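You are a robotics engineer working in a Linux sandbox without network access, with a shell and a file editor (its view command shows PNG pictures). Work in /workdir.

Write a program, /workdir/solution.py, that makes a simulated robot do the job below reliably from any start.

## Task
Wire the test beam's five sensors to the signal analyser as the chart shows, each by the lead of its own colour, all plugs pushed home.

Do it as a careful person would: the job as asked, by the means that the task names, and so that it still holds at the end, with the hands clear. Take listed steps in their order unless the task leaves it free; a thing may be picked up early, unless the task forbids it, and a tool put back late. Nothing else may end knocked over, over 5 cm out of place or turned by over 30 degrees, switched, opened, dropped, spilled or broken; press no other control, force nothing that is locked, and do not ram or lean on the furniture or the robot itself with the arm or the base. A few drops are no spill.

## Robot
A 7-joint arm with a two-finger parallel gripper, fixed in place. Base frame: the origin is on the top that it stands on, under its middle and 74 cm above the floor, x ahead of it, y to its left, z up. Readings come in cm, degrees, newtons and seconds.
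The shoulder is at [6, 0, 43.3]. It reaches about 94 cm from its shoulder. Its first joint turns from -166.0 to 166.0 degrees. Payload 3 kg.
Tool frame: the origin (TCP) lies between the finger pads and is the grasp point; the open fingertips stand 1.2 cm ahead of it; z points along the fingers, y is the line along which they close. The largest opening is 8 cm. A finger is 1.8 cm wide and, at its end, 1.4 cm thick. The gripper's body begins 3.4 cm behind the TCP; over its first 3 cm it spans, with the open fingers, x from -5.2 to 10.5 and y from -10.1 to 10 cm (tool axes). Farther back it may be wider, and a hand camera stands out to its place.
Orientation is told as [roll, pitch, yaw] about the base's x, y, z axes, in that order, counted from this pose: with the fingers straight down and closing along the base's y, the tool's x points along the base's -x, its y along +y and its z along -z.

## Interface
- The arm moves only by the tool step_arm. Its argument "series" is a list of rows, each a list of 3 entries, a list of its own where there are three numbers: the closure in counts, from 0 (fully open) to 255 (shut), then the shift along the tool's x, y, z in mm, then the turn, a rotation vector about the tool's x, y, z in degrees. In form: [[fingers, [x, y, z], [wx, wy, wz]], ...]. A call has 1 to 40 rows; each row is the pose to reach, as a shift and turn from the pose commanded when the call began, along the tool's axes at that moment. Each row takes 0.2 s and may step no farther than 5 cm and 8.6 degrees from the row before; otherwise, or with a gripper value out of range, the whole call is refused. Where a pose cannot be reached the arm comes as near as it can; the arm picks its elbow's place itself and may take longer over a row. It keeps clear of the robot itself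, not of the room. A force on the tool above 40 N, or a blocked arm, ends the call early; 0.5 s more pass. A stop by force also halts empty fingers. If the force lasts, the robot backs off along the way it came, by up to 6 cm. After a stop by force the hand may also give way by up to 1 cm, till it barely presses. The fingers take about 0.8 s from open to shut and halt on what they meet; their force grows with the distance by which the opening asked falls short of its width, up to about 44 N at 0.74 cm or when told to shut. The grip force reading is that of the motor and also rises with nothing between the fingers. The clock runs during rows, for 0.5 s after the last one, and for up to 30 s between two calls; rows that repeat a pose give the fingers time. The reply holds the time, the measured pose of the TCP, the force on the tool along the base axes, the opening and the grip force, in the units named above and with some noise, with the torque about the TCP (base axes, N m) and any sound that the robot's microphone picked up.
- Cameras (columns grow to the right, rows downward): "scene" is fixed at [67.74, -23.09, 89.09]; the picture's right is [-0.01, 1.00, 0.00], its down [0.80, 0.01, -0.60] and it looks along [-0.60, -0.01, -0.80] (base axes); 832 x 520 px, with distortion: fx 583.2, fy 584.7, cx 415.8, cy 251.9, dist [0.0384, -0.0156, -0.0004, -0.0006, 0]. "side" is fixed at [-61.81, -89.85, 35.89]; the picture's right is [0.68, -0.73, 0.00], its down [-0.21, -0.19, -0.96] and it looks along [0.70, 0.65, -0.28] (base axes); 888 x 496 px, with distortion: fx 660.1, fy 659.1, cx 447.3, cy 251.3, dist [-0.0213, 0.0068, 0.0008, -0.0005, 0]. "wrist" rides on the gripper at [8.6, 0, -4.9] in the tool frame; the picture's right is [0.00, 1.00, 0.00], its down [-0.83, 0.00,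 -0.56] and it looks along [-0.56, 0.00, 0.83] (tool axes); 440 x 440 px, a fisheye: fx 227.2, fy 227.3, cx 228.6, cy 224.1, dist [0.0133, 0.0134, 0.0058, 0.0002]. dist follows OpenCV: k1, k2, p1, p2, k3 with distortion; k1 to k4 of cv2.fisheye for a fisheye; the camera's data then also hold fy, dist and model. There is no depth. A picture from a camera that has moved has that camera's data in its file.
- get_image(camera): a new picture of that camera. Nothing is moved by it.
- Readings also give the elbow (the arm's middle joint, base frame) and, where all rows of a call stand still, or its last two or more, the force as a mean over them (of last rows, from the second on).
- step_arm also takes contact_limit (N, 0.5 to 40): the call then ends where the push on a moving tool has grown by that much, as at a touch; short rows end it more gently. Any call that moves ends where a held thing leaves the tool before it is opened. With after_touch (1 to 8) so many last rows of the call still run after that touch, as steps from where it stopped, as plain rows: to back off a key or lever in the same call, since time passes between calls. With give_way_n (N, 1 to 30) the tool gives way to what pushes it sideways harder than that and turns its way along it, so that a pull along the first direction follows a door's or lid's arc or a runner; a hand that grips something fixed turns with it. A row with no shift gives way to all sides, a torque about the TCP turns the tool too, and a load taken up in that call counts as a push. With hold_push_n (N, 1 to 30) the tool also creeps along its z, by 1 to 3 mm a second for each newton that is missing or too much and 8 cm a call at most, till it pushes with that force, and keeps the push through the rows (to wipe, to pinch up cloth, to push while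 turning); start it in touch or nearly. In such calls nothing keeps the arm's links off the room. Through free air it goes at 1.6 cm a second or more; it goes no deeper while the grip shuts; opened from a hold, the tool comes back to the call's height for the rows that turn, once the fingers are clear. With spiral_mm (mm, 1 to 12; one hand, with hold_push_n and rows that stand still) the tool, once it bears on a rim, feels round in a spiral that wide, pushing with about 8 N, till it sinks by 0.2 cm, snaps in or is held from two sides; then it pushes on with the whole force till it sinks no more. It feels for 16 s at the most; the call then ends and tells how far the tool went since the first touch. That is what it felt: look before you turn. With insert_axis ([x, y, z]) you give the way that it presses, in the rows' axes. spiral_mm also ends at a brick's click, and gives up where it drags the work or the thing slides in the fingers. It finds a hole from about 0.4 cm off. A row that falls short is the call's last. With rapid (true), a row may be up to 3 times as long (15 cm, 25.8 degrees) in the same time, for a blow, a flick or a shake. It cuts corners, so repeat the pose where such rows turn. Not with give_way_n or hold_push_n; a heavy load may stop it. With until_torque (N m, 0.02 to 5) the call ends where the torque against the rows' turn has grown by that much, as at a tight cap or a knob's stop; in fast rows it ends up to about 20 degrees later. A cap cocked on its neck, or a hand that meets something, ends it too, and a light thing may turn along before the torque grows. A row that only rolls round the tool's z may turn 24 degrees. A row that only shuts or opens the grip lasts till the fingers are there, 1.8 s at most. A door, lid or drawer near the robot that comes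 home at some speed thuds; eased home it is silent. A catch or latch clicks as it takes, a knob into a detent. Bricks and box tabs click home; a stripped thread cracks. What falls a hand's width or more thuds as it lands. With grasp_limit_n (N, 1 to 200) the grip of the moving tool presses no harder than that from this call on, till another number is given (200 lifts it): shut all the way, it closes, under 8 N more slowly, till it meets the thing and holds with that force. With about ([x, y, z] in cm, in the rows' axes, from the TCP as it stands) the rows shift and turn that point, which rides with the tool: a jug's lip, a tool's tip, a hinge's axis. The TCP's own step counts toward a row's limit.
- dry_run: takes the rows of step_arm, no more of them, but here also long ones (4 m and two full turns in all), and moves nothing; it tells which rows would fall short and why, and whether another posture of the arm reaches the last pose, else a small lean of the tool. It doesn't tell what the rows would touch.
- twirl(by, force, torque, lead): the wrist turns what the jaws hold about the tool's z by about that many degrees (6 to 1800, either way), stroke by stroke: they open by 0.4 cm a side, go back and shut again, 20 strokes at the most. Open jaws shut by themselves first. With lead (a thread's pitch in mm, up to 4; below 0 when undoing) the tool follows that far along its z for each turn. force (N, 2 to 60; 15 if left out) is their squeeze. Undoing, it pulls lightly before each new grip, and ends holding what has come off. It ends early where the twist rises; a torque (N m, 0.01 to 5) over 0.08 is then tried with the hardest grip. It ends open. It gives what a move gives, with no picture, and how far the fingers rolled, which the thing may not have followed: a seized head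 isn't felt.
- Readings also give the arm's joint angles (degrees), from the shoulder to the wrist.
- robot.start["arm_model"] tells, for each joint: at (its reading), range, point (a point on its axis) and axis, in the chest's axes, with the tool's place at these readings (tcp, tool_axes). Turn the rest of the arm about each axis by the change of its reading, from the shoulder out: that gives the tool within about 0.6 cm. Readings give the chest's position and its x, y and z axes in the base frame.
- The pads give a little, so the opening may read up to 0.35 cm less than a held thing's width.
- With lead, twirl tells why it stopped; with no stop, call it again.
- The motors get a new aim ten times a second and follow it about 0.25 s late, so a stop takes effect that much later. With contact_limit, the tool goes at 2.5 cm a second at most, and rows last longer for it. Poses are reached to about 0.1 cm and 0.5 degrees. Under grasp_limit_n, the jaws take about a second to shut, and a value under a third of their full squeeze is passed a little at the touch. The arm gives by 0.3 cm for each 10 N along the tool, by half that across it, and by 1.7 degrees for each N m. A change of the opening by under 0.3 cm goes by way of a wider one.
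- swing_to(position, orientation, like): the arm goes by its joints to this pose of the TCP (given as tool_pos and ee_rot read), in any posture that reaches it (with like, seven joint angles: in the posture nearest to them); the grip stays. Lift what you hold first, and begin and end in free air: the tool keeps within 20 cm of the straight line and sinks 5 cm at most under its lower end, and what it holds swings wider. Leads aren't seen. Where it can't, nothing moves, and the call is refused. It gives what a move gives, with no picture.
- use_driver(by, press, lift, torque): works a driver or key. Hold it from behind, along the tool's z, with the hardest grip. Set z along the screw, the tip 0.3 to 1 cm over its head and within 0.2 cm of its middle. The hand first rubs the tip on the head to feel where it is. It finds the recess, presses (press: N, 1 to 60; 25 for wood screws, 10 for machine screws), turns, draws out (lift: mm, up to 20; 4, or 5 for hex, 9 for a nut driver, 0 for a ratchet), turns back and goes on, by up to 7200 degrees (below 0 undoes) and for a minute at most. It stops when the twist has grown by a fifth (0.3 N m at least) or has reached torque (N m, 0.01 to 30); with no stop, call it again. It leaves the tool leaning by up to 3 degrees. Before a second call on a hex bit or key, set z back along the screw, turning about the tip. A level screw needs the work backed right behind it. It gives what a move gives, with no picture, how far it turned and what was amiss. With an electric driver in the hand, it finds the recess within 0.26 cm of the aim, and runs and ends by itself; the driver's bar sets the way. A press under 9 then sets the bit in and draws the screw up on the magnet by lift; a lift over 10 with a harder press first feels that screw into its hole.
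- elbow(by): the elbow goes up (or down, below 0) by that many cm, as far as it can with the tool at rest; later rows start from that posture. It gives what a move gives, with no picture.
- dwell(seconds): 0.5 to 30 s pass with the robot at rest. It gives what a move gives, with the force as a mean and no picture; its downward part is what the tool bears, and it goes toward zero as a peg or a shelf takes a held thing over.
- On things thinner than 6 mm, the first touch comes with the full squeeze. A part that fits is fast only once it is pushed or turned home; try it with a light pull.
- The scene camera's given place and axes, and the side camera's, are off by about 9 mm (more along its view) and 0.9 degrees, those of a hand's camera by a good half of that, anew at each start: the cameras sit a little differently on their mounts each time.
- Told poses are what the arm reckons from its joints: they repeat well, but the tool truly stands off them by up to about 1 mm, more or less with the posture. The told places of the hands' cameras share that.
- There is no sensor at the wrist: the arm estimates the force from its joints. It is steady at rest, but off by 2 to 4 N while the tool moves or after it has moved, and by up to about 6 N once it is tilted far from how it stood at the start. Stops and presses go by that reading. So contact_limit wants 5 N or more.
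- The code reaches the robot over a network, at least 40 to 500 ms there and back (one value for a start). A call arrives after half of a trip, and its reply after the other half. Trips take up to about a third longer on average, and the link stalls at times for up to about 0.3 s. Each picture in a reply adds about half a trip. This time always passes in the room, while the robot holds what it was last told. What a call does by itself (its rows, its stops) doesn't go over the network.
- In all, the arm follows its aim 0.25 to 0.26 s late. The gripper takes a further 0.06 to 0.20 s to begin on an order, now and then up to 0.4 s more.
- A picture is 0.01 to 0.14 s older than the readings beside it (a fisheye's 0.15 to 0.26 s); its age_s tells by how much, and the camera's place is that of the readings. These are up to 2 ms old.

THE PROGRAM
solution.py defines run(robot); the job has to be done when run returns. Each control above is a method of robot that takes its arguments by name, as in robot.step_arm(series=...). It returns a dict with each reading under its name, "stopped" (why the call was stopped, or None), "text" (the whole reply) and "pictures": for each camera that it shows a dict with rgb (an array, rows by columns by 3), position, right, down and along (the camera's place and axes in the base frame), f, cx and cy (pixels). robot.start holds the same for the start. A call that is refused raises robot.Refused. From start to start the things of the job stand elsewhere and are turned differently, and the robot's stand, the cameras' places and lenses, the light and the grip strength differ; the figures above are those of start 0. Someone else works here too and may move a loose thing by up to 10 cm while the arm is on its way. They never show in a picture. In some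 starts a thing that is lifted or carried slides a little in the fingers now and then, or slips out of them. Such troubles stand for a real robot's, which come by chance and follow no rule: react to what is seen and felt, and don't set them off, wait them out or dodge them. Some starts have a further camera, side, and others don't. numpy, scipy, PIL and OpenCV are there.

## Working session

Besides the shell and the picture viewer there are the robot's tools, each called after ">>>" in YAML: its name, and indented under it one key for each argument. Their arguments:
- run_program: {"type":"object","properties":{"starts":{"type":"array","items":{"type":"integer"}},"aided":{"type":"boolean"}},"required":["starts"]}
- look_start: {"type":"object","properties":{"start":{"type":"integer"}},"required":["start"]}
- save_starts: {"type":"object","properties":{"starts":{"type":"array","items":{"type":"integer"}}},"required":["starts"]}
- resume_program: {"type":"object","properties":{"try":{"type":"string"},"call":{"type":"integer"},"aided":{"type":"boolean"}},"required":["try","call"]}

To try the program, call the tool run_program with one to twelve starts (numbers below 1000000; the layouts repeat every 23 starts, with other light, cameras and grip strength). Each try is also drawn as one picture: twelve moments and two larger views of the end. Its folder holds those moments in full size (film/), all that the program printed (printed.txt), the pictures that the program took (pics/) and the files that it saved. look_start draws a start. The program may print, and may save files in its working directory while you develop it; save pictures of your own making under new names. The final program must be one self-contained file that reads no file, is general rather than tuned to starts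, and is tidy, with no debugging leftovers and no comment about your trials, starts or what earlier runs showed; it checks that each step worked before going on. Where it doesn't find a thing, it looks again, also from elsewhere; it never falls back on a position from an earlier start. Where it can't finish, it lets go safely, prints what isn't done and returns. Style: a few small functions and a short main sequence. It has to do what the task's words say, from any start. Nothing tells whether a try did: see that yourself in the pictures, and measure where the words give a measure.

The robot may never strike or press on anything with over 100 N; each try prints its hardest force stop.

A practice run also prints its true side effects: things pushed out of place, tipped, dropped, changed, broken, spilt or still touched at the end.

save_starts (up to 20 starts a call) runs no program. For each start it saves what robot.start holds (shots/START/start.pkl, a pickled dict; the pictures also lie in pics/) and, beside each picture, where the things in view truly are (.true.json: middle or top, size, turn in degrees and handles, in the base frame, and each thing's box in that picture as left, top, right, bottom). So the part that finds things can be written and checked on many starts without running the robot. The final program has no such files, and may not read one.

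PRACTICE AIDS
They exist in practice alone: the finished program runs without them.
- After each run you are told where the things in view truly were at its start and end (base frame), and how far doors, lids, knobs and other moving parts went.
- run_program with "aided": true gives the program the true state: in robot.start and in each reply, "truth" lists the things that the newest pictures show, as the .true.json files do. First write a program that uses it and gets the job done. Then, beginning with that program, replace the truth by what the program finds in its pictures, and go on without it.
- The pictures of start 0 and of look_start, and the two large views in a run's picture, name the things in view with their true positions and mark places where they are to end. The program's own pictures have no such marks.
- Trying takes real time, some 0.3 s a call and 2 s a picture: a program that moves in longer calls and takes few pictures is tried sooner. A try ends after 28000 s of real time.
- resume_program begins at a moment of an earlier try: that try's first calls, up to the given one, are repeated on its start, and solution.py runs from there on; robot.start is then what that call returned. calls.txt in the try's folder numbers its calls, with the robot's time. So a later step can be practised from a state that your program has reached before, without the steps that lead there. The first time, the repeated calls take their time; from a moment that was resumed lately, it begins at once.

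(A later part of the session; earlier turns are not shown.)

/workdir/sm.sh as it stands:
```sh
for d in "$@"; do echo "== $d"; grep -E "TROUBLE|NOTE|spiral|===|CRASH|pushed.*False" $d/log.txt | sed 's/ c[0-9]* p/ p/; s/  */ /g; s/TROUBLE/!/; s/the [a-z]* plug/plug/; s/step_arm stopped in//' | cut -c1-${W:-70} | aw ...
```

View /workdir/v/a.png

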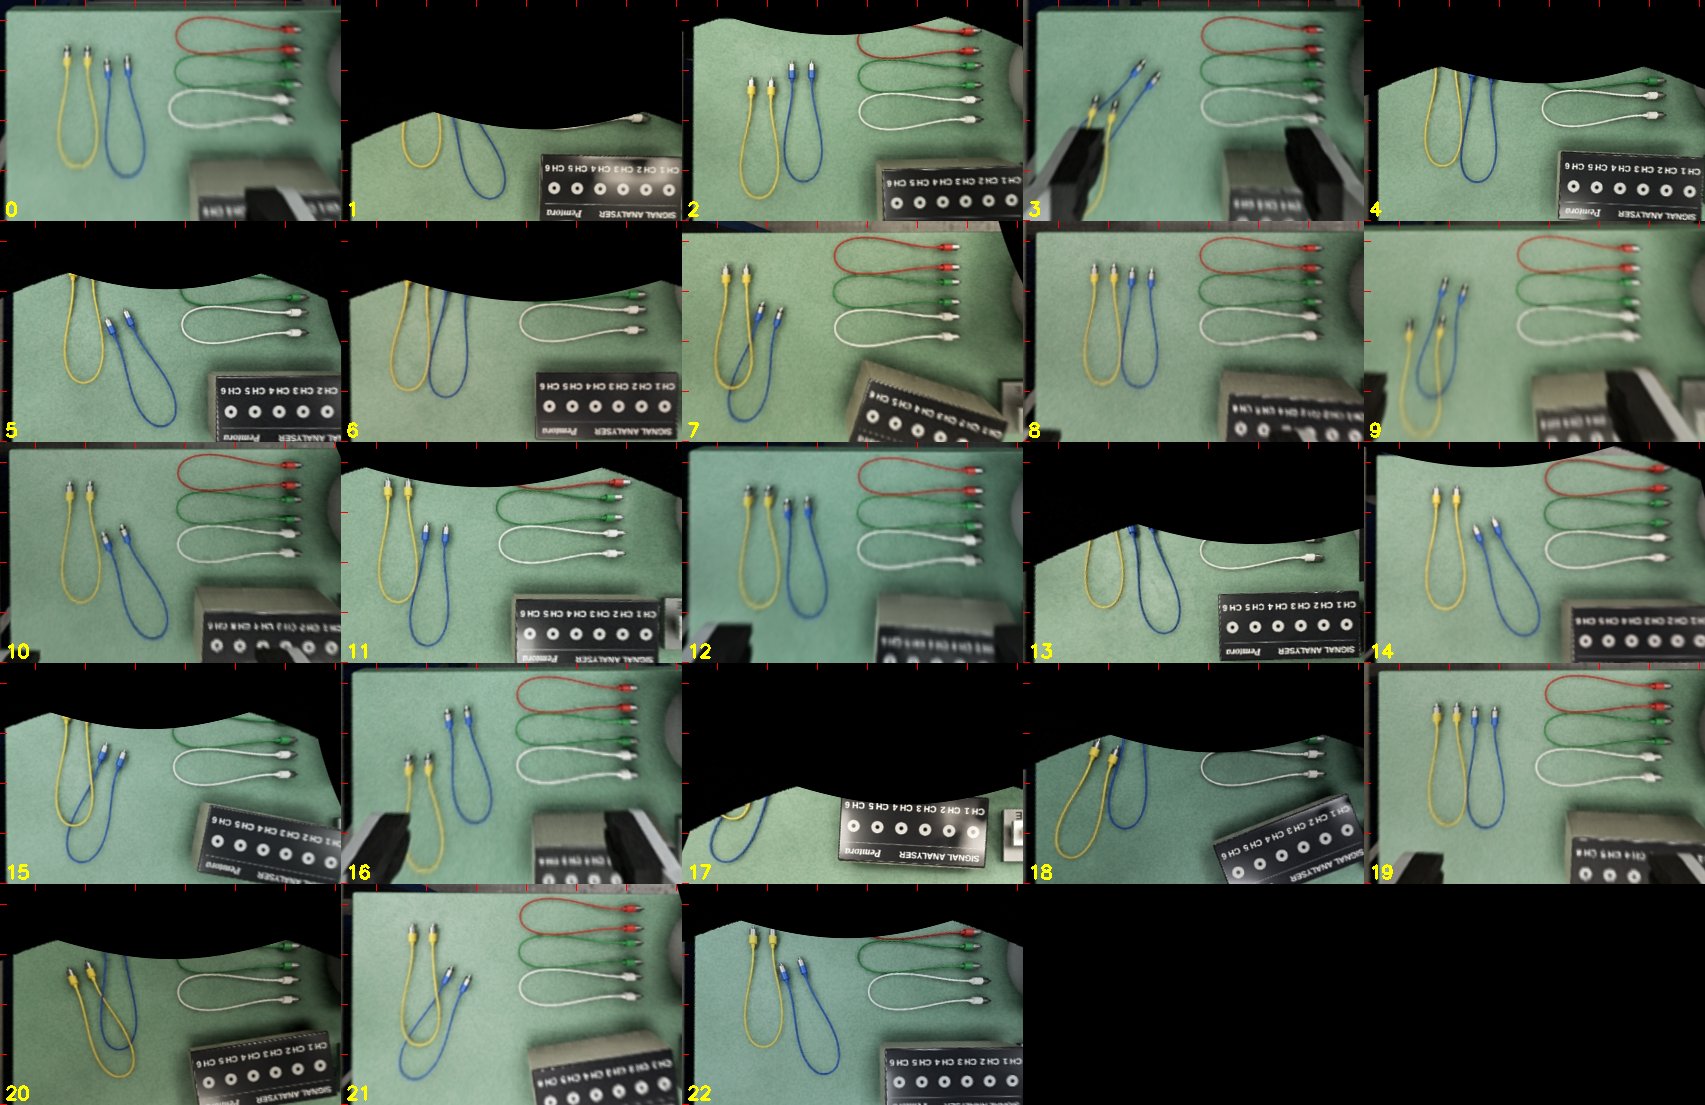

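```bash
cd /workdir && grep -n -E " 1[0-2][0-9](\.[0-9])? N" runs/014_*/log.txt runs/014_*/moves.txt | cut -c1-330; N=1800 sh sm.sh runs/014_start*
```

```text
runs/014_start0/log.txt:344:[1155 c464 p86] NOTE step_arm stopped in row 2: the force on the tool passed its limit at 120 N (the readings are from after the stop); the commanded pose is now the measured one ['heard: pop']
runs/014_start0/log.txt:350:stops so far: 3, the hardest at 120 N
runs/014_start0/log.txt:351:stopped in row 2: the force on the tool passed its limit at 120 N (the readings are from after the stop); the commanded pose is now the measured one
runs/014_start0/log.txt:352:[1155 c464 p86] TROUBLE stopped in row 2: the force on the tool passed its limit at 120 N (the readings are from after the stop); the commanded pose is now the measured one
runs/014_start0/log.txt:364:stops so far: 3, the hardest at 120 N
runs/014_start0/log.txt:387:stops so far: 3, the hardest at 120 N
runs/014_start0/log.txt:397:stops so far: 3, the hardest at 120 N
runs/014_start0/log.txt:407:stops so far: 3, the hardest at 120 N
runs/014_start0/log.txt:417:stops so far: 3, the hardest at 120 N
runs/014_start0/log.txt:426:stops so far: 3, the hardest at 120 N
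runs/014_start0/moves.txt:378:464 step_arm  1155.0 [24.77, -16.31, 12.2] [2.5, -49.1, -164.2] [18.9, 1.8, 33.0] 0.03 [103, -32, -134, 151, -60, 71, -168] stopped in row 2: the force on the tool passed its limit at 120 N (the readings are from after the stop); the commanded pose is now the measured one ['heard: pop']
== runs/014_start0
[36 p6] === yellow 0 | [98 p11] === yellow 0 | [133 p14] NOTE step_arm None ['heard: pop'] | [173 p17] === yellow 0 | [241 p23] === blue 0 | [303 p28] === blue 0 | [370 p34] === red 0 | [436 p39] === red 0 | [496 p45] === white 0 | [561 p50] === white 0 | [620 p55] pushed [ 0.06 -0.02 -0.62] [-1.3, 2.2, 4.1] False | [630 p55] NOTE  row 2: it sank and bears again, or is held from two si | [630 p55] spiral [ 0.17 0. -0.72] t: 629.9 | [637 p55] pushed [ 0.06 -0.03 -0.08] [-1.0, 1.0, -0.3] False | [644 p55] NOTE  row 2: it sank and bears again, or is held from two si | [644 p55] spiral [-0.28 0.13 -0.62] t: 644.3 | [652 p55] pushed [ 0.12 -0. -0.1 ] [-1.5, 0.3, 0.9] False | [660 p55] NOTE  row 2: it sank and bears again, or is held from two si | [660 p55] spiral [-0.53 0.22 -1.04] t: 659.5 | [661 p55] ! plug did not go into its socket | [681 p56] === white 1 | [701 p58] ! plug is not where it was | [703 p59] === white 2 | [716 p61] ! plug is not where it was | [718 p62] === white 3 | [744 p63] NOTE step_arm None ['heard: pop'] | [749 p63] NOTE step_arm None ['heard: pop'] | [766 p65] ! plug slipped | [782 p66] === white 4 | [825 p68] NOTE step_arm None ['heard: pop'] | [844 p70] pushed [-0.05 -0.04 -1.22] [-2.4, 0.9, -0.2] False | [863 p70] spiral [-0.29 -0.52 -1.23] t: 863.1 | [872 p70] pushed [ 0.09 -0.03 -1.26] [-1.4, 1.1, 1.2] False | [890 p70] spiral [-0.49 0.17 -1.26] t: 890.4 | [899 p70] pushed [ 0.01 -0.02 -1.25] [-2.6, 0.7, 0.4] False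 | [918 p70] spiral [-0.12 -0.55 -1.27] t: 917.8 | [919 p70] ! plug did not go into its socket | [937 p71] === white 5 | [962 p73] ! plug is not where it was | [964 p74] === white 6 | [989 p76] ! plug is not where it was | [991 p77] === green 0 | [1042 p81] ! a pose is out of reach | [1047 p81] ! in free_hand a pose is out of reach | [
== runs/014_start12
[37 p6] === yellow 0 | [100 p11] === yellow 0 | [172 p17] === blue 0 | [234 p22] === blue 0 | [271 p25] NOTE step_arm None ['heard: pop'] | [310 p28] === blue 0 | [381 p34] === red 0 | [439 p38] pushed [ 0.06 0.01 -0.9 ] [-0.7, 1.2, 0.6] False | [453 p38] NOTE  row 2: it sank and bears again, or is held from two si | [453 p38] spiral [-0. -0.09 -1.19] t: 453.0 | [461 p39] === red 0 | [534 p45] === white 0 | [556 p47] ! the fingers did not get round plug | [558 p48] === white 1 | [588 p50] ! the fingers did not get round plug | [590 p50] ! in free_hand a pose is out of reach | [592 p51] === white 2 | [595 p51] ! a pose is out of reach | [595 p52] === white 3 | [624 p54] ! the fingers did not get round plug | [626 p54] ! in free_hand a pose is out of reach | [629 p55] === white 4 | [632 p55] ! a pose is out of reach | [632 p56] === white 5 | [665 p58] ! plug is not held well | [666 p58] ! in free_hand a pose is out of reach | [668 p58] NOTE step_arm None ['heard: thud'] | [669 p59] === white 6 | [683 p61] ! plug is not where it was | [686 p62] === green 0 | [752 p67] === green 0 | [764 p68] NOTE  row 7: the arm was blocked (arm near the robot's body) | [764 p68] ! stopped in row 7: the arm was blocked (arm near the robot' | [764 p69] === green 1 | [772 p70] NOTE  row 7: the arm was blocked (arm near the robot's body) | [772 p70] ! stopped in row 7: the arm was blocked (arm near the robot' | [772 p71] === green 2 | [780 p72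] ! a pose is out of reach | [780 p73] === green 3 | [804 p74] NOTE step_arm None ['heard: pop'] | [845 p77] === green 3 | [872 p78] NOTE step_arm None ['heard: pop'] | [912 p81] === green 3 | [940 p82] NOTE step_arm None ['heard: pop'] | [980 p85] === green 3 | [1008 p86] NOTE step_arm None ['heard: pop'] | [1048 p89] === green 3 | [1075 p90] NOTE step_
== runs/014_start2
[37 p6] === yellow 0 | [102 p11] === yellow 0 | [175 p17] === blue 0 | [240 p22] === blue 0 | [312 p28] === red 0 | [372 p32] pushed [ 0.05 0.09 -0.7 ] [-2.0, 2.0, 3.2] False | [391 p32] spiral [-0.16 0.21 -0.88] t: 390.8 | [399 p32] pushed [ 0.02 -0.04 -0.27] [-2.0, 0.7, 2.6] False | [410 p32] NOTE  row 2: it sank and bears again, or is held from two si | [410 p32] spiral [-0.55 0.02 -1.18] t: 410.0 | [418 p33] === red 0 | [492 p39] === white 0 | [514 p41] ! the fingers did not get round plug | [516 p42] === white 1 | [532 p44] ! plug is not where it was | [534 p44] ! in free_hand a pose is out of reach | [538 p45] === white 2 | [571 p47] ! the fingers did not get round plug | [574 p47] ! in free_hand a pose is out of reach | [580 p48] === white 3 | [597 p50] ! plug is not where it was | [599 p50] ! in free_hand a pose is out of reach | [603 p51] === white 4 | [634 p53] ! the fingers did not get round plug | [636 p54] === white 5 | [652 p56] ! plug is not where it was | [654 p56] ! in free_hand a pose is out of reach | [657 p57] === white 6 | [680 p59] ! plug is not where it was | [684 p60] === green 0 | [693 p61] ! a pose is out of reach | [693 p62] === green 1 | [703 p63] ! a pose is out of reach | [703 p64] === green 2 | [721 p67] ! no green plug is in reach | [721 p68] === green 3 | [751 p70] ! the fingers did not get round plug | [753 p71] === green 4 | [783 p73] ! the fingers did not get round plug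 | [785 p74] === green 5 | [815 p76] ! the fingers did not get round plug | [817 p77] === green 6 | [834 p80] ! no green plug is in reach | 
== runs/014_start22
[34 p6] === yellow 0 | [96 p11] === yellow 0 | [163 p17] === blue 0 | [224 p22] === blue 0 | [292 p28] === red 0 | [358 p33] === red 0 | [387 p35] ! a pose is out of reach | [399 p36] === red 1 | [467 p42] === white 0 | [532 p47] === white 0 | [556 p49] ! plug is not where it was | [558 p50] === white 1 | [615 p55] pushed [ 0.01 0.09 -0.83] [0.7, -0.4, 0.8] False | [633 p55] spiral [ 0.23 0.13 -0.88] t: 633.2 | [641 p55] pushed [ 0.09 -0.06 -0.3 ] [2.3, -1.4, 0.3] False | [648 p55] NOTE  row 2: it sank and bears again, or is held from two si | [648 p55] spiral [-0.34 0.11 -0.92] t: 648.1 | [656 p55] pushed [ 0. -0. -0.29] [1.2, -0.9, 0.8] False | [664 p55] NOTE  row 2: it sank and bears again, or is held from two si | [664 p55] spiral [-0.56 0.18 -1.25] t: 664.4 | [666 p55] ! plug did not go into its socket | [685 p56] === white 2 | [716 p58] ! plug is not held well | [730 p59] === white 3 | [753 p60] NOTE step_arm None ['heard: pop'] | [791 p63] === white 3 | [816 p64] NOTE step_arm None ['heard: pop'] | [854 p67] === white 3 | [879 p68] NOTE step_arm None ['heard: pop'] | [917 p71] === white 3 | [942 p72] NOTE step_arm None ['heard: pop'] | [980 p75] === white 3 | [1004 p76] NOTE step_arm None ['heard: pop'] | [1042 p79] === white 3 | [1066 p80] NOTE step_arm None ['heard: pop'] | [1104 p83] === white 3 | [1138 p86] NOTE step_arm None ['heard: pop'] | [1175 p89] === white 3 | [1200 p90] NOTE step_arm None ['heard: pop'] | [1237 p93] === white 3 | [1261 p94] NOTE step_arm None ['heard: pop'] | [1298 p97] === white 3 | [1322 p98] NOTE step_arm None ['heard: pop'] | [1359 p101] === white 3 | [1383 p102] NOTE step_arm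 None ['heard: pop'] | [1420 p105] === white 3 | [1451 p107] NOTE step_arm None ['heard: pop'] | [1488 p110] === white 3 | [1522 p113] NOTE step_arm None ['h
```

```bash
cd /workdir && sed -n 362,380p runs/014_start0/moves.txt | cut -c1-200; echo; sed -n 1,75p runs/013_start12/moves.txt | cut -c1-170
```

```text
446 step_arm  1088.7 [10.01, -35.01, 52.01] [0.2, 20.0, 6.9] [-1.1, 1.0, -3.3] 1.26 [65, 45, -147, 141, 3, 76, -98]  
447 step_arm  1093.3 [-5.63, -39.76, 50.02] [0.0, -15.0, 93.0] [1.8, -0.1, -2.3] 1.26 [41, 20, -150, 124, 4, 87, -205]  
448 step_arm  1099.0 [11.69, -28.47, 34.98] [0.1, -29.8, 122.7] [-0.8, -0.5, -1.4] 1.26 [64, 28, -138, 151, 6, 78, -208]  
449 step_arm  1103.8 [22.23, -16.33, 16.9] [0.0, -45.0, -163.2] [-0.4, -0.2, 0.1] 1.26 [108, -9, -137, 162, -44, 57, -185]  
450 dwell {'seconds': 0.5} 1104.9 [22.22, -16.33, 16.9] [0.0, -45.0, -163.2] [-0.6, 0.0, 0.0] 1.26 [108, -9, -137, 162, -44, 57, -185]  
453 step_arm  1107.4 [23.55, -16.39, 10.05] [-0.1, -45.2, -163.2] [-2.6, 3.2, 4.2] 1.28 [109, -31, -143, 153, -61, 61, -170]  
454 step_arm  1108.6 [23.54, -16.39, 9.93] [0.1, -45.6, -163.9] [-5.5, 0.8, 15.8] 1.26 [109, -31, -143, 153, -61, 62, -169]  
455 step_arm {'contact_limit': 17} 1110.6 [23.5, -16.4, 9.5] [0.2, -45.3, -164.2] [-2.1, 1.0, 4.2] 1.26 [109, -32, -144, 153, -62, 62, -168] stopped in row 7: the force on the tool changed by as much 
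456 step_arm  1111.9 [23.56, -16.28, 9.58] [-0.3, -44.8, -163.3] [-3.6, 0.4, 0.1] 1.26 [109, -32, -143, 153, -62, 61, -169]  
457 step_arm {'hold_push_n': 16, 'spiral_mm': 5, 'insert_axis': [0.7046342099635948, 0.0037152867123389777, 0.7095610099164313]} 1129.1 [23.31, -16.25, 9.48] [0.4, -45.0, -163.9] [-6.0, -4.8, 9.3] 1.2
458 step_arm  1130.3 [23.41, -16.13, 11.21] [-0.1, -44.6, -163.5] [-0.5, 1.4, -1.8] 1.26 [103, -30, -137, 155, -61, 63, -170]  
459 step_arm  1132.0 [24.18, -16.12, 10.26] [-0.2, -45.5, -163.6] [-2.2, 4.3, 9.0] 1.26 [105, -33, -138, 152, -62, 65, -169]  
460 step_arm  1133.2 [24.19, -16.13, 10.05] [0.1, -45.3, -163.4] [-5.1, 7.1, 27.2] 1.26 [105, -33, -139, 152, -63, 64, -168]  
461 step_arm {'contact_limit': 17} 1135.6 [24.34, -16.19, 9.19] [0.1, -45.8, -163.3] [-1.5, 1.7, -6.6] 0.51 [107, -35, -140, 151, -64, 65, -167] stopped in row 9: the force on the tool passed its limi
462 step_arm  1136.8 [24.18, -16.19, 9.22] [0.1, -45.7, -163.3] [-0.2, 2.0, -7.6] 0.5 [106, -35, -140, 151, -64, 65, -167]  
463 step_arm {'hold_push_n': 16, 'spiral_mm': 5, 'insert_axis': [0.715692733703736, -0.0012189640088396958, 0.698414221683965]} 1154.1 [23.83, -15.99, 9.36] [0.6, -45.8, -163.6] [2.9, -1.1, 8.0] 0.19 
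464 step_arm  1155.0 [24.77, -16.31, 12.2] [2.5, -49.1, -164.2] [18.9, 1.8, 33.0] 0.03 [103, -32, -134, 151, -60, 71, -168] stopped in row 2: the force on the tool passed its limit at 120 N (the readi
465 step_arm  1160.1 [12.46, -41.18, 24.84] [0.3, -46.7, 120.3] [0.6, 2.0, -2.7] 0.08 [64, -28, -138, 118, -25, 90, -178]  ['heard: pop']
466 step_arm  1161.5 [12.46, -41.17, 24.83] [0.3, -46.7, 120.3] [0.3, 1.7, -2.8] 2.58 [64, -28, -138, 118, -25, 90, -178]  

1 step_arm  3.0 [14.01, -40.98, 28.01] [0.0, 20.0, 0.1] [-1.0, 0.9, -0.6] 8.0 [-106, -5, 33, 148, -24, 44, -55]  
2 step_arm  6.4 [26.08, -12.03, 19.96] [0.1, 34.9, -5.2] [-0.7, -1.6, -0.3] 8.0 [-83, -6, 61, 164, -6, 53, -14]  
3 dwell {'seconds': 0.5} 7.6 [26.08, -12.03, 19.96] [0.1, 34.9, -5.2] [-0.8, -1.5, -0.3] 8.0 [-83, -6, 61, 164, -6, 53, -14]  
5 step_arm  10.8 [27.04, 5.1, 15.0] [-0.1, 40.4, 14.9] [-0.5, -1.2, -0.4] 8.0 [-55, 24, 59, 159, -29, 56, 22]  
6 dwell {'seconds': 0.5} 12.0 [27.04, 5.1, 15.0] [-0.1, 40.4, 14.9] [-0.4, -1.1, -0.4] 8.0 [-55, 24, 59, 159, -29, 56, 22]  
8 step_arm  15.7 [23.39, -27.57, 16.88] [0.2, 34.7, -39.8] [0.5, 0.9, -0.3] 8.0 [-93, 18, 37, 145, -22, 58, 3]  
9 dwell {'seconds': 0.5} 16.9 [23.39, -27.56, 16.88] [0.2, 34.7, -39.7] [0.3, 0.8, -0.3] 8.0 [-93, 18, 37, 145, -22, 58, 3]  
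11 step_arm  20.6 [28.03, -26.03, 30.06] [0.0, -14.8, 15.0] [-0.1, 0.8, -1.8] 8.0 [-66, -26, 15, 167, 35, 37, -95]  
12 dwell {'seconds': 0.5} 21.8 [28.02, -26.03, 30.05] [0.0, -14.8, 15.0] [-0.1, 0.8, -1.7] 8.0 [-66, -26, 15, 167, 35, 37, -95]  
14 step_arm  26.9 [11.31, -32.5, 16.96] [0.0, 15.3, -89.8] [0.8, 0.9, -0.5] 8.0 [-116, 7, 33, 158, -4, 31, 10]  
15 dwell {'seconds': 0.5} 28.1 [11.32, -32.5, 16.96] [0.0, 15.3, -89.8] [0.6, 0.9, -0.5] 8.0 [-116, 7, 33, 158, -4, 31, 10]  
17 step_arm  35.5 [15.3, -35.63, 19.98] [-0.1, -29.8, 109.8] [0.4, 0.2, -0.1] 8.0 [-128, 19, 52, 140, -19, 60, -169]  
18 dwell {'seconds': 0.5} 36.8 [15.3, -35.63, 19.98] [-0.1, -29.8, 109.8] [0.4, 0.1, -0.1] 8.0 [-128, 19, 52, 140, -19, 60, -169]  
20 step_arm  41.9 [13.98, -40.96, 22.01] [-0.1, 20.1, 0.2] [1.0, -0.2, -1.7] 8.0 [-119, 8, 44, 147, -40, 40, -41]  
21 elbow {'by': 30} 42.9 [13.98, -40.96, 22.01] [-0.1, 20.1, 0.2] [1.1, -0.3, -1.6] 8.0 [-119, 8, 44, 147, -40, 40, -42]  
22 dwell {'seconds': 0.5} 44.1 [13.98, -40.96, 22.01] [-0.1, 20.1, 0.2] [1.0, -0.2, -1.5] 8.0 [-119, 8, 44, 147, -40, 40, -42]  
24 step_arm  48.8 [0.53, -58.65, 6.95] [0.4, 44.9, 3.9] [0.0, -0.5, -0.4] 2.17 [-104, 52, 21, 104, -80, 62, -31]  
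25 dwell {'seconds': 0.5} 50.0 [0.53, -58.64, 6.95] [0.4, 44.8, 3.9] [-0.1, -0.4, -0.5] 2.17 [-104, 52, 21, 104, -80, 62, -31]  
27 step_arm  52.3 [-2.91, -58.85, 3.35] [-0.2, 45.0, 0.0] [0.5, 0.7, 0.2] 2.17 [-105, 57, 18, 100, -80, 61, -30]  
28 step_arm {'contact_limit': 7} 56.7 [-2.88, -58.88, 1.51] [-0.2, 45.0, -0.4] [0.1, 0.6, 0.4] 2.18 [-105, 60, 18, 98, -81, 61, -29] stopped in row 18: the force on the t
29 step_arm  58.0 [-2.89, -58.88, 1.51] [-0.2, 45.0, -0.5] [0.0, 0.4, 0.3] 2.17 [-105, 60, 18, 98, -81, 61, -29]  
30 step_arm  59.5 [-2.87, -58.88, 1.6] [-0.2, 45.0, -0.5] [-0.5, 0.2, 0.5] 1.29 [-105, 60, 18, 98, -81, 61, -29]  
31 step_arm  61.0 [0.64, -58.82, 6.99] [0.2, 45.2, 0.1] [-0.9, -1.9, -1.4] 1.29 [-103, 52, 20, 102, -76, 64, -30]  
32 step_arm  67.0 [9.9, -58.69, 51.98] [0.1, 19.8, 0.0] [0.4, -1.1, -1.7] 1.29 [-120, 9, 43, 98, -25, 82, -72]  
33 step_arm  72.5 [-3.57, -53.54, 50.02] [-0.1, -44.8, 104.8] [0.8, 0.5, -0.3] 1.29 [-120, 34, 40, 68, -29, 130, -191]  
34 step_arm  77.8 [11.58, -38.79, 36.92] [0.2, -45.2, 125.2] [-1.5, -0.4, 0.2] 1.29 [-125, 7, 52, 122, -17, 97, -192]  
35 step_arm  82.8 [21.86, -22.9, 16.89] [0.1, -45.0, 145.5] [-0.2, -0.2, 0.6] 1.29 [-106, 26, 53, 146, -32, 70, -168]  
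36 dwell {'seconds': 0.5} 84.0 [21.86, -22.9, 16.89] [0.1, -45.0, 145.5] [-0.1, -0.1, 0.6] 1.29 [-106, 26, 53, 146, -32, 70, -168]  
39 step_arm  86.7 [23.08, -23.76, 10.06] [0.1, -45.0, 146.0] [-1.4, -0.1, 0.4] 1.29 [-98, 40, 42, 139, -42, 67, -161]  
40 step_arm  88.0 [23.09, -23.77, 9.69] [0.1, -45.0, 146.0] [-1.6, -0.8, 0.2] 1.29 [-97, 41, 42, 139, -42, 67, -161]  
41 step_arm {'contact_limit': 17} 92.9 [23.16, -23.78, 7.24] [-0.2, -45.3, 146.3] [2.5, 1.0, 2.4] 1.29 [-95, 45, 39, 136, -44, 66, -160] stopped in row 21: the force on t
42 step_arm  94.4 [23.07, -23.8, 7.26] [0.2, -44.9, 146.0] [0.4, -0.2, 0.8] 2.59 [-95, 44, 39, 137, -45, 66, -159]  
43 step_arm  95.9 [25.38, -25.32, 11.71] [0.2, -44.9, 146.0] [-1.8, 0.7, -1.0] 2.59 [-96, 39, 44, 135, -38, 71, -163]  
44 step_arm  99.8 [13.86, -41.06, 25.95] [-0.4, -45.0, 129.0] [-1.0, 1.7, -1.0] 2.59 [-117, 26, 47, 120, -28, 89, -181]  
46 step_arm  105.4 [14.0, -40.98, 22.0] [-0.2, 20.1, 0.0] [-1.0, 0.0, -0.3] 2.59 [-121, 8, 45, 147, -41, 40, -41]  
47 elbow {'by': 30} 106.4 [14.0, -40.98, 22.0] [-0.2, 20.0, 0.1] [-1.0, 0.0, -0.2] 2.59 [-121, 8, 45, 147, -41, 40, -41]  
48 dwell {'seconds': 0.5} 107.6 [14.0, -40.98, 22.0] [-0.2, 20.0, 0.1] [-1.1, -0.1, -0.3] 2.59 [-121, 8, 45, 147, -41, 40, -41]  
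50 step_arm  112.7 [8.36, -38.36, 6.75] [0.2, 0.0, 59.7] [-0.6, 0.5, 0.2] 2.09 [-117, 34, 17, 144, -74, 10, -89]  
51 dwell {'seconds': 0.5} 113.9 [8.36, -38.36, 6.76] [0.2, 0.0, 59.7] [-0.5, 0.5, 0.1] 2.09 [-117, 34, 17, 144, -74, 10, -89]  
53 step_arm  116.2 [8.59, -38.02, 3.02] [0.0, -0.2, 60.1] [-0.4, -0.7, -0.2] 2.09 [-112, 41, 11, 139, -84, 7, -80]  
54 step_arm {'contact_limit': 7} 120.6 [8.61, -38.03, 1.22] [0.0, -0.2, 60.1] [0.3, -0.1, -0.6] 2.11 [-110, 45, 9, 136, -88, 6, -75] stopped in row 18: the force on the t
55 step_arm  121.9 [8.6, -38.03, 1.22] [0.0, -0.2, 60.1] [0.2, -0.2, -0.8] 2.09 [-110, 45, 9, 136, -88, 6, -75]  
56 step_arm  123.4 [8.6, -38.04, 1.22] [0.0, -0.2, 60.1] [0.2, -0.5, -1.0] 1.26 [-110, 45, 9, 136, -88, 6, -75]  
57 step_arm  124.9 [8.55, -37.99, 6.8] [0.0, -0.2, 60.1] [0.1, 0.4, -1.0] 1.26 [-116, 34, 15, 145, -73, 9, -90]  
58 step_arm  126.8 [8.59, -37.93, 18.02] [0.0, -0.1, 60.1] [0.2, 0.3, -1.5] 1.26 [-143, 11, 50, 158, -30, 17, -125]  
59 step_arm  130.0 [1.63, -44.0, 4.25] [0.0, 0.1, 45.1] [-0.2, 0.5, 0.1] 1.26 [-121, 41, 14, 134, -60, 11, -95]  
60 step_arm {'contact_limit': 7} 134.3 [1.61, -44.0, 1.24] [0.0, 0.0, 45.1] [-0.9, 0.2, 0.4] 1.26 [-116, 46, 10, 131, -64, 8, -91]  
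61 step_arm  135.8 [1.61, -44.01, 1.24] [0.0, 0.0, 44.8] [-1.2, 0.1, 0.4] 2.46 [-116, 46, 10, 131, -64, 8, -91]  
62 step_arm  137.3 [1.68, -43.99, 6.73] [0.0, 0.1, 44.8] [-0.3, -1.3, -2.0] 2.46 [-123, 37, 18, 137, -56, 13, -98]  
63 step_arm  139.2 [1.62, -44.01, 18.03] [0.0, 0.1, 44.7] [-0.7, 0.4, -1.1] 2.46 [-143, 18, 42, 146, -33, 23, -117]  
65 step_arm  142.3 [14.02, -40.88, 22.0] [-0.2, 19.6, 0.4] [-1.8, -0.9, -1.3] 2.46 [-113, 6, 37, 148, -39, 39, -43]  
66 elbow {'by': 30} 143.3 [14.01, -40.88, 22.0] [-0.2, 19.6, 0.4] [-1.7, -1.0, -1.3] 2.46 [-113, 6, 37, 148, -39, 39, -43]  
67 dwell {'seconds': 0.5} 144.5 [14.01, -40.88, 22.0] [-0.2, 19.6, 0.4] [-1.7, -0.8, -1.3] 2.46 [-113, 6, 37, 148, -39, 39, -43]  
69 step_arm  149.0 [2.36, -43.26, 9.05] [0.4, 45.0, 45.0] [-0.2, -1.1, 0.4] 0.0 [-114, 32, 24, 144, -127, 50, -18]  
70 step_arm {'contact_limit': 9} 152.7 [3.89, -41.84, 3.18] [0.4, 45.0, 45.5] [0.0, -0.3, 0.1] 0.0 [-112, 43, 23, 141, -131, 57, -13]  
71 step_arm {'contact_limit': 7} 155.6 [3.85, -41.91, 1.89] [-0.2, 45.2, 45.0] [0.2, 0.6, 0.8] 0.0 [-111, 46, 22, 139, -133, 58, -12]  
72 step_arm  157.1 [3.83, -41.88, 5.92] [-0.3, 45.2, 44.6] [-0.3, 0.5, -1.1] 0.0 [-113, 38, 24, 143, -129, 55, -14]  
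73 step_arm  159.0 [3.89, -41.89, 6.99] [0.3, 45.0, 45.5] [0.6, 0.8, -1.6] 2.11 [-113, 36, 24, 144, -128, 54, -15]  
74 dwell {'seconds': 0.5} 160.2 [3.89, -41.89, 6.99] [0.3, 45.0, 45.5] [0.6, 0.8, -1.7] 2.11 [-113, 36, 24, 144, -128, 54, -15]  
76 step_arm  162.7 [1.44, -44.01, 3.36] [-0.2, 44.8, 47.8] [0.1, 0.1, 0.6] 2.11 [-114, 43, 21, 138, -137, 53, -15]  
77 step_arm {'contact_limit': 7} 167.2 [1.4, -44.01, 1.52] [-0.1, 44.9, 47.8] [-1.5, 1.2, 5.8] 2.11 [-113, 46, 20, 136, -138, 54, -14]  
78 step_arm  168.6 [1.4, -44.01, 1.52] [-0.1, 44.9, 47.9] [-1.5, 0.7, 3.9] 2.11 [-113, 46, 20, 136, -138, 54, -14]  
79 step_arm  170.1 [1.42, -44.01, 1.52] [0.0, 45.0, 47.9] [-1.3, 0.7, 3.8] 1.3 [-113, 46, 20, 136, -138, 54, -14]  
80 step_arm  171.6 [3.65, -41.34, 6.87] [0.0, 44.9, 47.9] [-0.3, -1.1, -2.0] 1.3 [-114, 36, 24, 146, -132, 53, -14]  
81 step_arm  176.1 [10.97, -39.96, 15.98] [0.0, -19.9, 109.9] [0.9, 1.0, -1.9] 1.3 [-130, 25, 45, 140, -32, 47, -168]  
82 step_arm  182.4 [21.7, 8.29, 17.29] [0.3, -45.2, 179.9] [0.2, 0.2, -0.3] 1.3 [-98, -8, 119, 165, 24, 58, -183]  
83 dwell {'seconds': 0.5} 183.6 [21.71, 8.29, 17.3] [0.3, -45.2, 179.9] [0.2, 0.2, -0.3] 1.3 [-98, -8, 119, 165, 24, 58, -183]  
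86 step_arm  186.3 [23.24, 8.15, 10.39] [0.0, -44.8, -179.7] [-0.5, -0.9, -0.3] 1.29 [-110, -32, 138, 157, 46, 57, -201]  
87 step_arm  187.6 [23.24, 8.17, 10.01] [0.0, -44.8, 179.8] [0.4, -0.7, 0.2] 1.29 [-110, -32, 139, 156, 47, 57, -202]  
88 step_arm {'contact_limit': 17} 192.2 [23.31, 8.21, 7.69] [-0.1, -45.6, 179.9] [0.1, 0.3, 1.7] 1.29 [-113, -38, 143, 153, 51, 57, -205] stopped in row 20: the force on 
89 step_arm  193.8 [23.22, 8.16, 7.71] [-0.4, -45.2, -179.4] [0.7, 0.3, -0.1] 2.59 [-113, -38, 143, 154, 51, 56, -205]  
90 step_arm  195.3 [26.09, 8.13, 12.18] [-0.2, -45.3, -179.7] [-1.7, -0.3, -0.1] 2.59 [-109, -30, 133, 154, 41, 61, -199]  
91 step_arm  200.8 [13.97, -41.01, 25.97] [-0.1, -45.0, 128.9] [0.6, 1.0, -1.0] 2.59 [-128, 35, 60, 120, -36, 94, -174]  
93 step_arm  206.4 [13.94, -40.98, 22.03] [-0.1, 19.9, 0.1] [1.5, 0.1, 0.8] 2.59 [-123, 8, 47, 147, -41, 40, -41]  
94 elbow {'by': 30} 207.5 [13.94, -40.98, 22.03] [-0.1, 19.9, 0.1] [1.6, 0.0, 0.7] 2.59 [-123, 8, 47, 147, -41, 40, -41]  
```

```bash
cd /workdir && cat base.py | head -70
```

```text
import numpy as np, cv2, pickle, time
from scipy.spatial.transform import Rotation as Rot
DOWN=np.diag([-1.,1.,-1.])
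UP=np.array([0,0,1.])
def unit(v):
    v=np.asarray(v,float); return v/np.linalg.norm(v,axis=-1,keepdims=True)
def rot(v): return cv2.Rodrigues(np.asarray(v,float))[0]
def rotvec(R): return Rot.from_matrix(R).as_rotvec()
def pose_of(r):
    return np.array(r['tool_pos'],float), Rot.from_euler('xyz',r['ee_rot'],degrees=True).as_matrix()@DOWN
def euler_of(R): return Rot.from_matrix(R@DOWN).as_euler('xyz',degrees=True)
def frame(az,tilt):
    """tool x heads to azimuth az (deg); tilt>0 raises the camera side (fingers point towards az)."""
    a,t=np.radians([az,tilt]); h=np.array([np.cos(a),np.sin(a),0])
    z=np.sin(t)*h-np.cos(t)*UP; x=np.cos(t)*h+np.sin(t)*UP
    return np.column_stack([x,np.cross(z,x),z])
class Kin:
    def __init__(s,start):
        m=start['arm_model']; c=np.array(start['chest position'])
        s.at=np.radians(m['at']); s.lim=np.radians(m['range']); s.pt=np.array(m['point'])+c; s.ax=unit(m['axis'])
        s.tcp=np.array(m['tcp'])+c; s.R=np.array(m['tool_axes']).T
    def fk(s,q):
        R=np.eye(3); t=np.zeros(3); P=[];A=[]
        for i in range(7):
            P.append(R@s.pt[i]+t); A.append(R@s.ax[i])
            Ri=rot(s.ax[i]*(q[i]-s.at[i]))
            t=t+R@(s.pt[i]-Ri@s.pt[i]); R=R@Ri
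        return R@s.tcp+t,R@s.R,np.array(P),np.array(A)
    def ik(s,p,R,q,n=100):
        q=np.array(q,float)
        for _ in range(n):
            p0,R0,P,A=s.fk(q)
            e=np.r_[p-p0,30*rotvec(R@R0.T)]
            if np.linalg.norm(e)<.02: return q,True
            J=np.vstack([np.cross(A,p0-P).T,30*A.T])
            free=np.ones(7)
            for _ in range(3):
                Jf=J*free
                dq=Jf.T@np.linalg.solve(Jf@Jf.T+1*np.eye(6),e)
                hit=((q<=s.lim[:,0])&(dq<0))|((q>=s.lim[:,1])&(dq>0))
                if not hit.any(): break
                free[hit]=0
            dq*=min(1,.3/np.abs(dq).max())
            q=np.clip(q+dq,s.lim[:,0],s.lim[:,1])
        return q,False
def cam_of(pic):
    return np.array(pic['position'],float),np.column_stack([pic['right'],pic['down'],pic['along']])
def project(pic,X,cam=None):
    c,R=cam or cam_of(pic)
    Y=(np.asarray(X,float)-c)@R; d=pic['dist']
    if pic['model']=='fisheye':
        r=np.hypot(Y[...,0],Y[...,1])+1e-9; th=np.arctan2(r,Y[...,2]); t2=th*th
        k=th*(1+t2*(d[0]+t2*(d[1]+t2*(d[2]+t2*d[3]))))/r
        x,y=Y[...,0]*k,Y[...,1]*k
    else:
        a,b=Y[...,0]/Y[...,2],Y[...,1]/Y[...,2]; r2=a*a+b*b; k=1+r2*(d[0]+r2*(d[1]+r2*d[4]))
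        x=a*k+2*d[2]*a*b+d[3]*(r2+2*a*a); y=b*k+d[2]*(r2+2*b*b)+2*d[3]*a*b
    return np.stack([pic['f']*x+pic['cx'],pic['fy']*y+pic['cy']],-1)
def rays(pic,uv,cam=None):
    c,R=cam or cam_of(pic); uv=np.asarray(uv,float); d=pic['dist']
    x=(uv[...,0]-pic['cx'])/pic['f']; y=(uv[...,1]-pic['cy'])/pic['fy']; rd=np.hypot(x,y)+1e-9
    th=rd.copy()
    if pic['model']=='fisheye':
        for _ in range(8):
            t2=th*th; th=rd/(1+t2*(d[0]+t2*(d[1]+t2*(d[2]+t2*d[3]))))
        v=np.stack([np.sin(th)*x/rd,np.sin(th)*y/rd,np.cos(th)],-1)
    else:
        for _ in range(8):
            t2=th*th; th=rd/(1+t2*(d[0]+t2*(d[1]+t2*d[4])))
        v=unit(np.stack([th*x/rd,th*y/rd,np.ones_like(x)],-1))
```

```bash
cd /workdir/rod && cat c10.py; cat ../ed.py
```

```text
from rod import *
def path(A,ab,snug=0,S=18,E=9,z=18,a=(245,255,290),t=(20,10,-25),N=9,E3=7):
    P=[H(A[0]-11,A[1]-S-4,z-2,240,25),H(A[0]+E-2,A[1]-S,z,a[0],t[0]),H(A[0]+E,A[1]-4,z,a[1],t[1]),H(A[0]+E3,A[1]+N,z,a[2],t[2])]
    if A[1]+snug>ab[1]+1: P+=[H(ab[0]+3,A[1]+snug,ab[2],ab[3]-10)]
    return P+[ab]
def one(a):
    k,snug=a; w=None; o=f'{a}'; P=vary(k)
    for c in ['green','red','yellow','white','blue']:
        w=grow(w,c,P); i=0 if w.side(c,0)<0 else 1; az=w.analyser.pose[3]+450
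        w.pick(c,i); lay(w,np.array(SPOT[c],float),above_of(w.analyser,CH[c],az)); seat_side(w,w.analyser,CH[c],az); come_back(w); o+=f' | {c[0]} {w.cover0:.1f}>{w.cover:.1f}'
        w.pick(c,1-i); ab=above_of(w.beam,SN[c],360); w.pull=0
        if c=='blue': carry13(w,ab)
        else: w.move(at_height(w.pose,11),*path(w.analyser.socket(CH[c]),ab,snug),step=2.5,ease=3)
        o+=f' F{w.pull:.1f}'; seat_side(w,w.beam,SN[c],360); come_back(w); o+=f' {w.cover0:.1f}>{w.cover:.1f}'; w.shot(f'{a}')
    return o+' gaps '+' '.join(f'{w.gap(c):.1f}' for c in w.colours),w.film
def margin(k):
    c='red'; w=World([c],**vary(k)); j=first_end(w,c,-1,SPOT[c]); w.pick(c,j); ab=above_of(w.beam,SN[c],360); A=w.analyser.socket(1); w.move(at_height(w.pose,11),*path(A,ab),step=2.5,ease=3); o=f'{k}'
    for d in range(8): w.pull=0; w.move(shifted(ab,[0,d,0]),step=.3); o+=f' {ab[1]+d-A[1]:.0f}:{w.pull:.1f}'
    return o
if __name__=='__main__':
    p=Pool(2); print('\n'.join(p.map(margin,range(4))))
    R=p.map(one,[(k,s) for s in (0,29) for k in range(3)],1)
    for o,_ in R: print(o)
    mont([trim(f) for _,F in R for f in F],5,'/workdir/v/a.png',1)
def sub(f,a,b):
    f='/workdir/src/'+f; t=open(f).read(); assert t.count(a)==1,(f,a,t.count(a)); open(f,'w').write(t.replace(a,b))
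def between(f,a,b,new):
    f='/workdir/src/'+f; t=open(f).read(); i=t.index(a); j=t.index(b,i); open(f,'w').write(t[:i]+new+t[j:])
```

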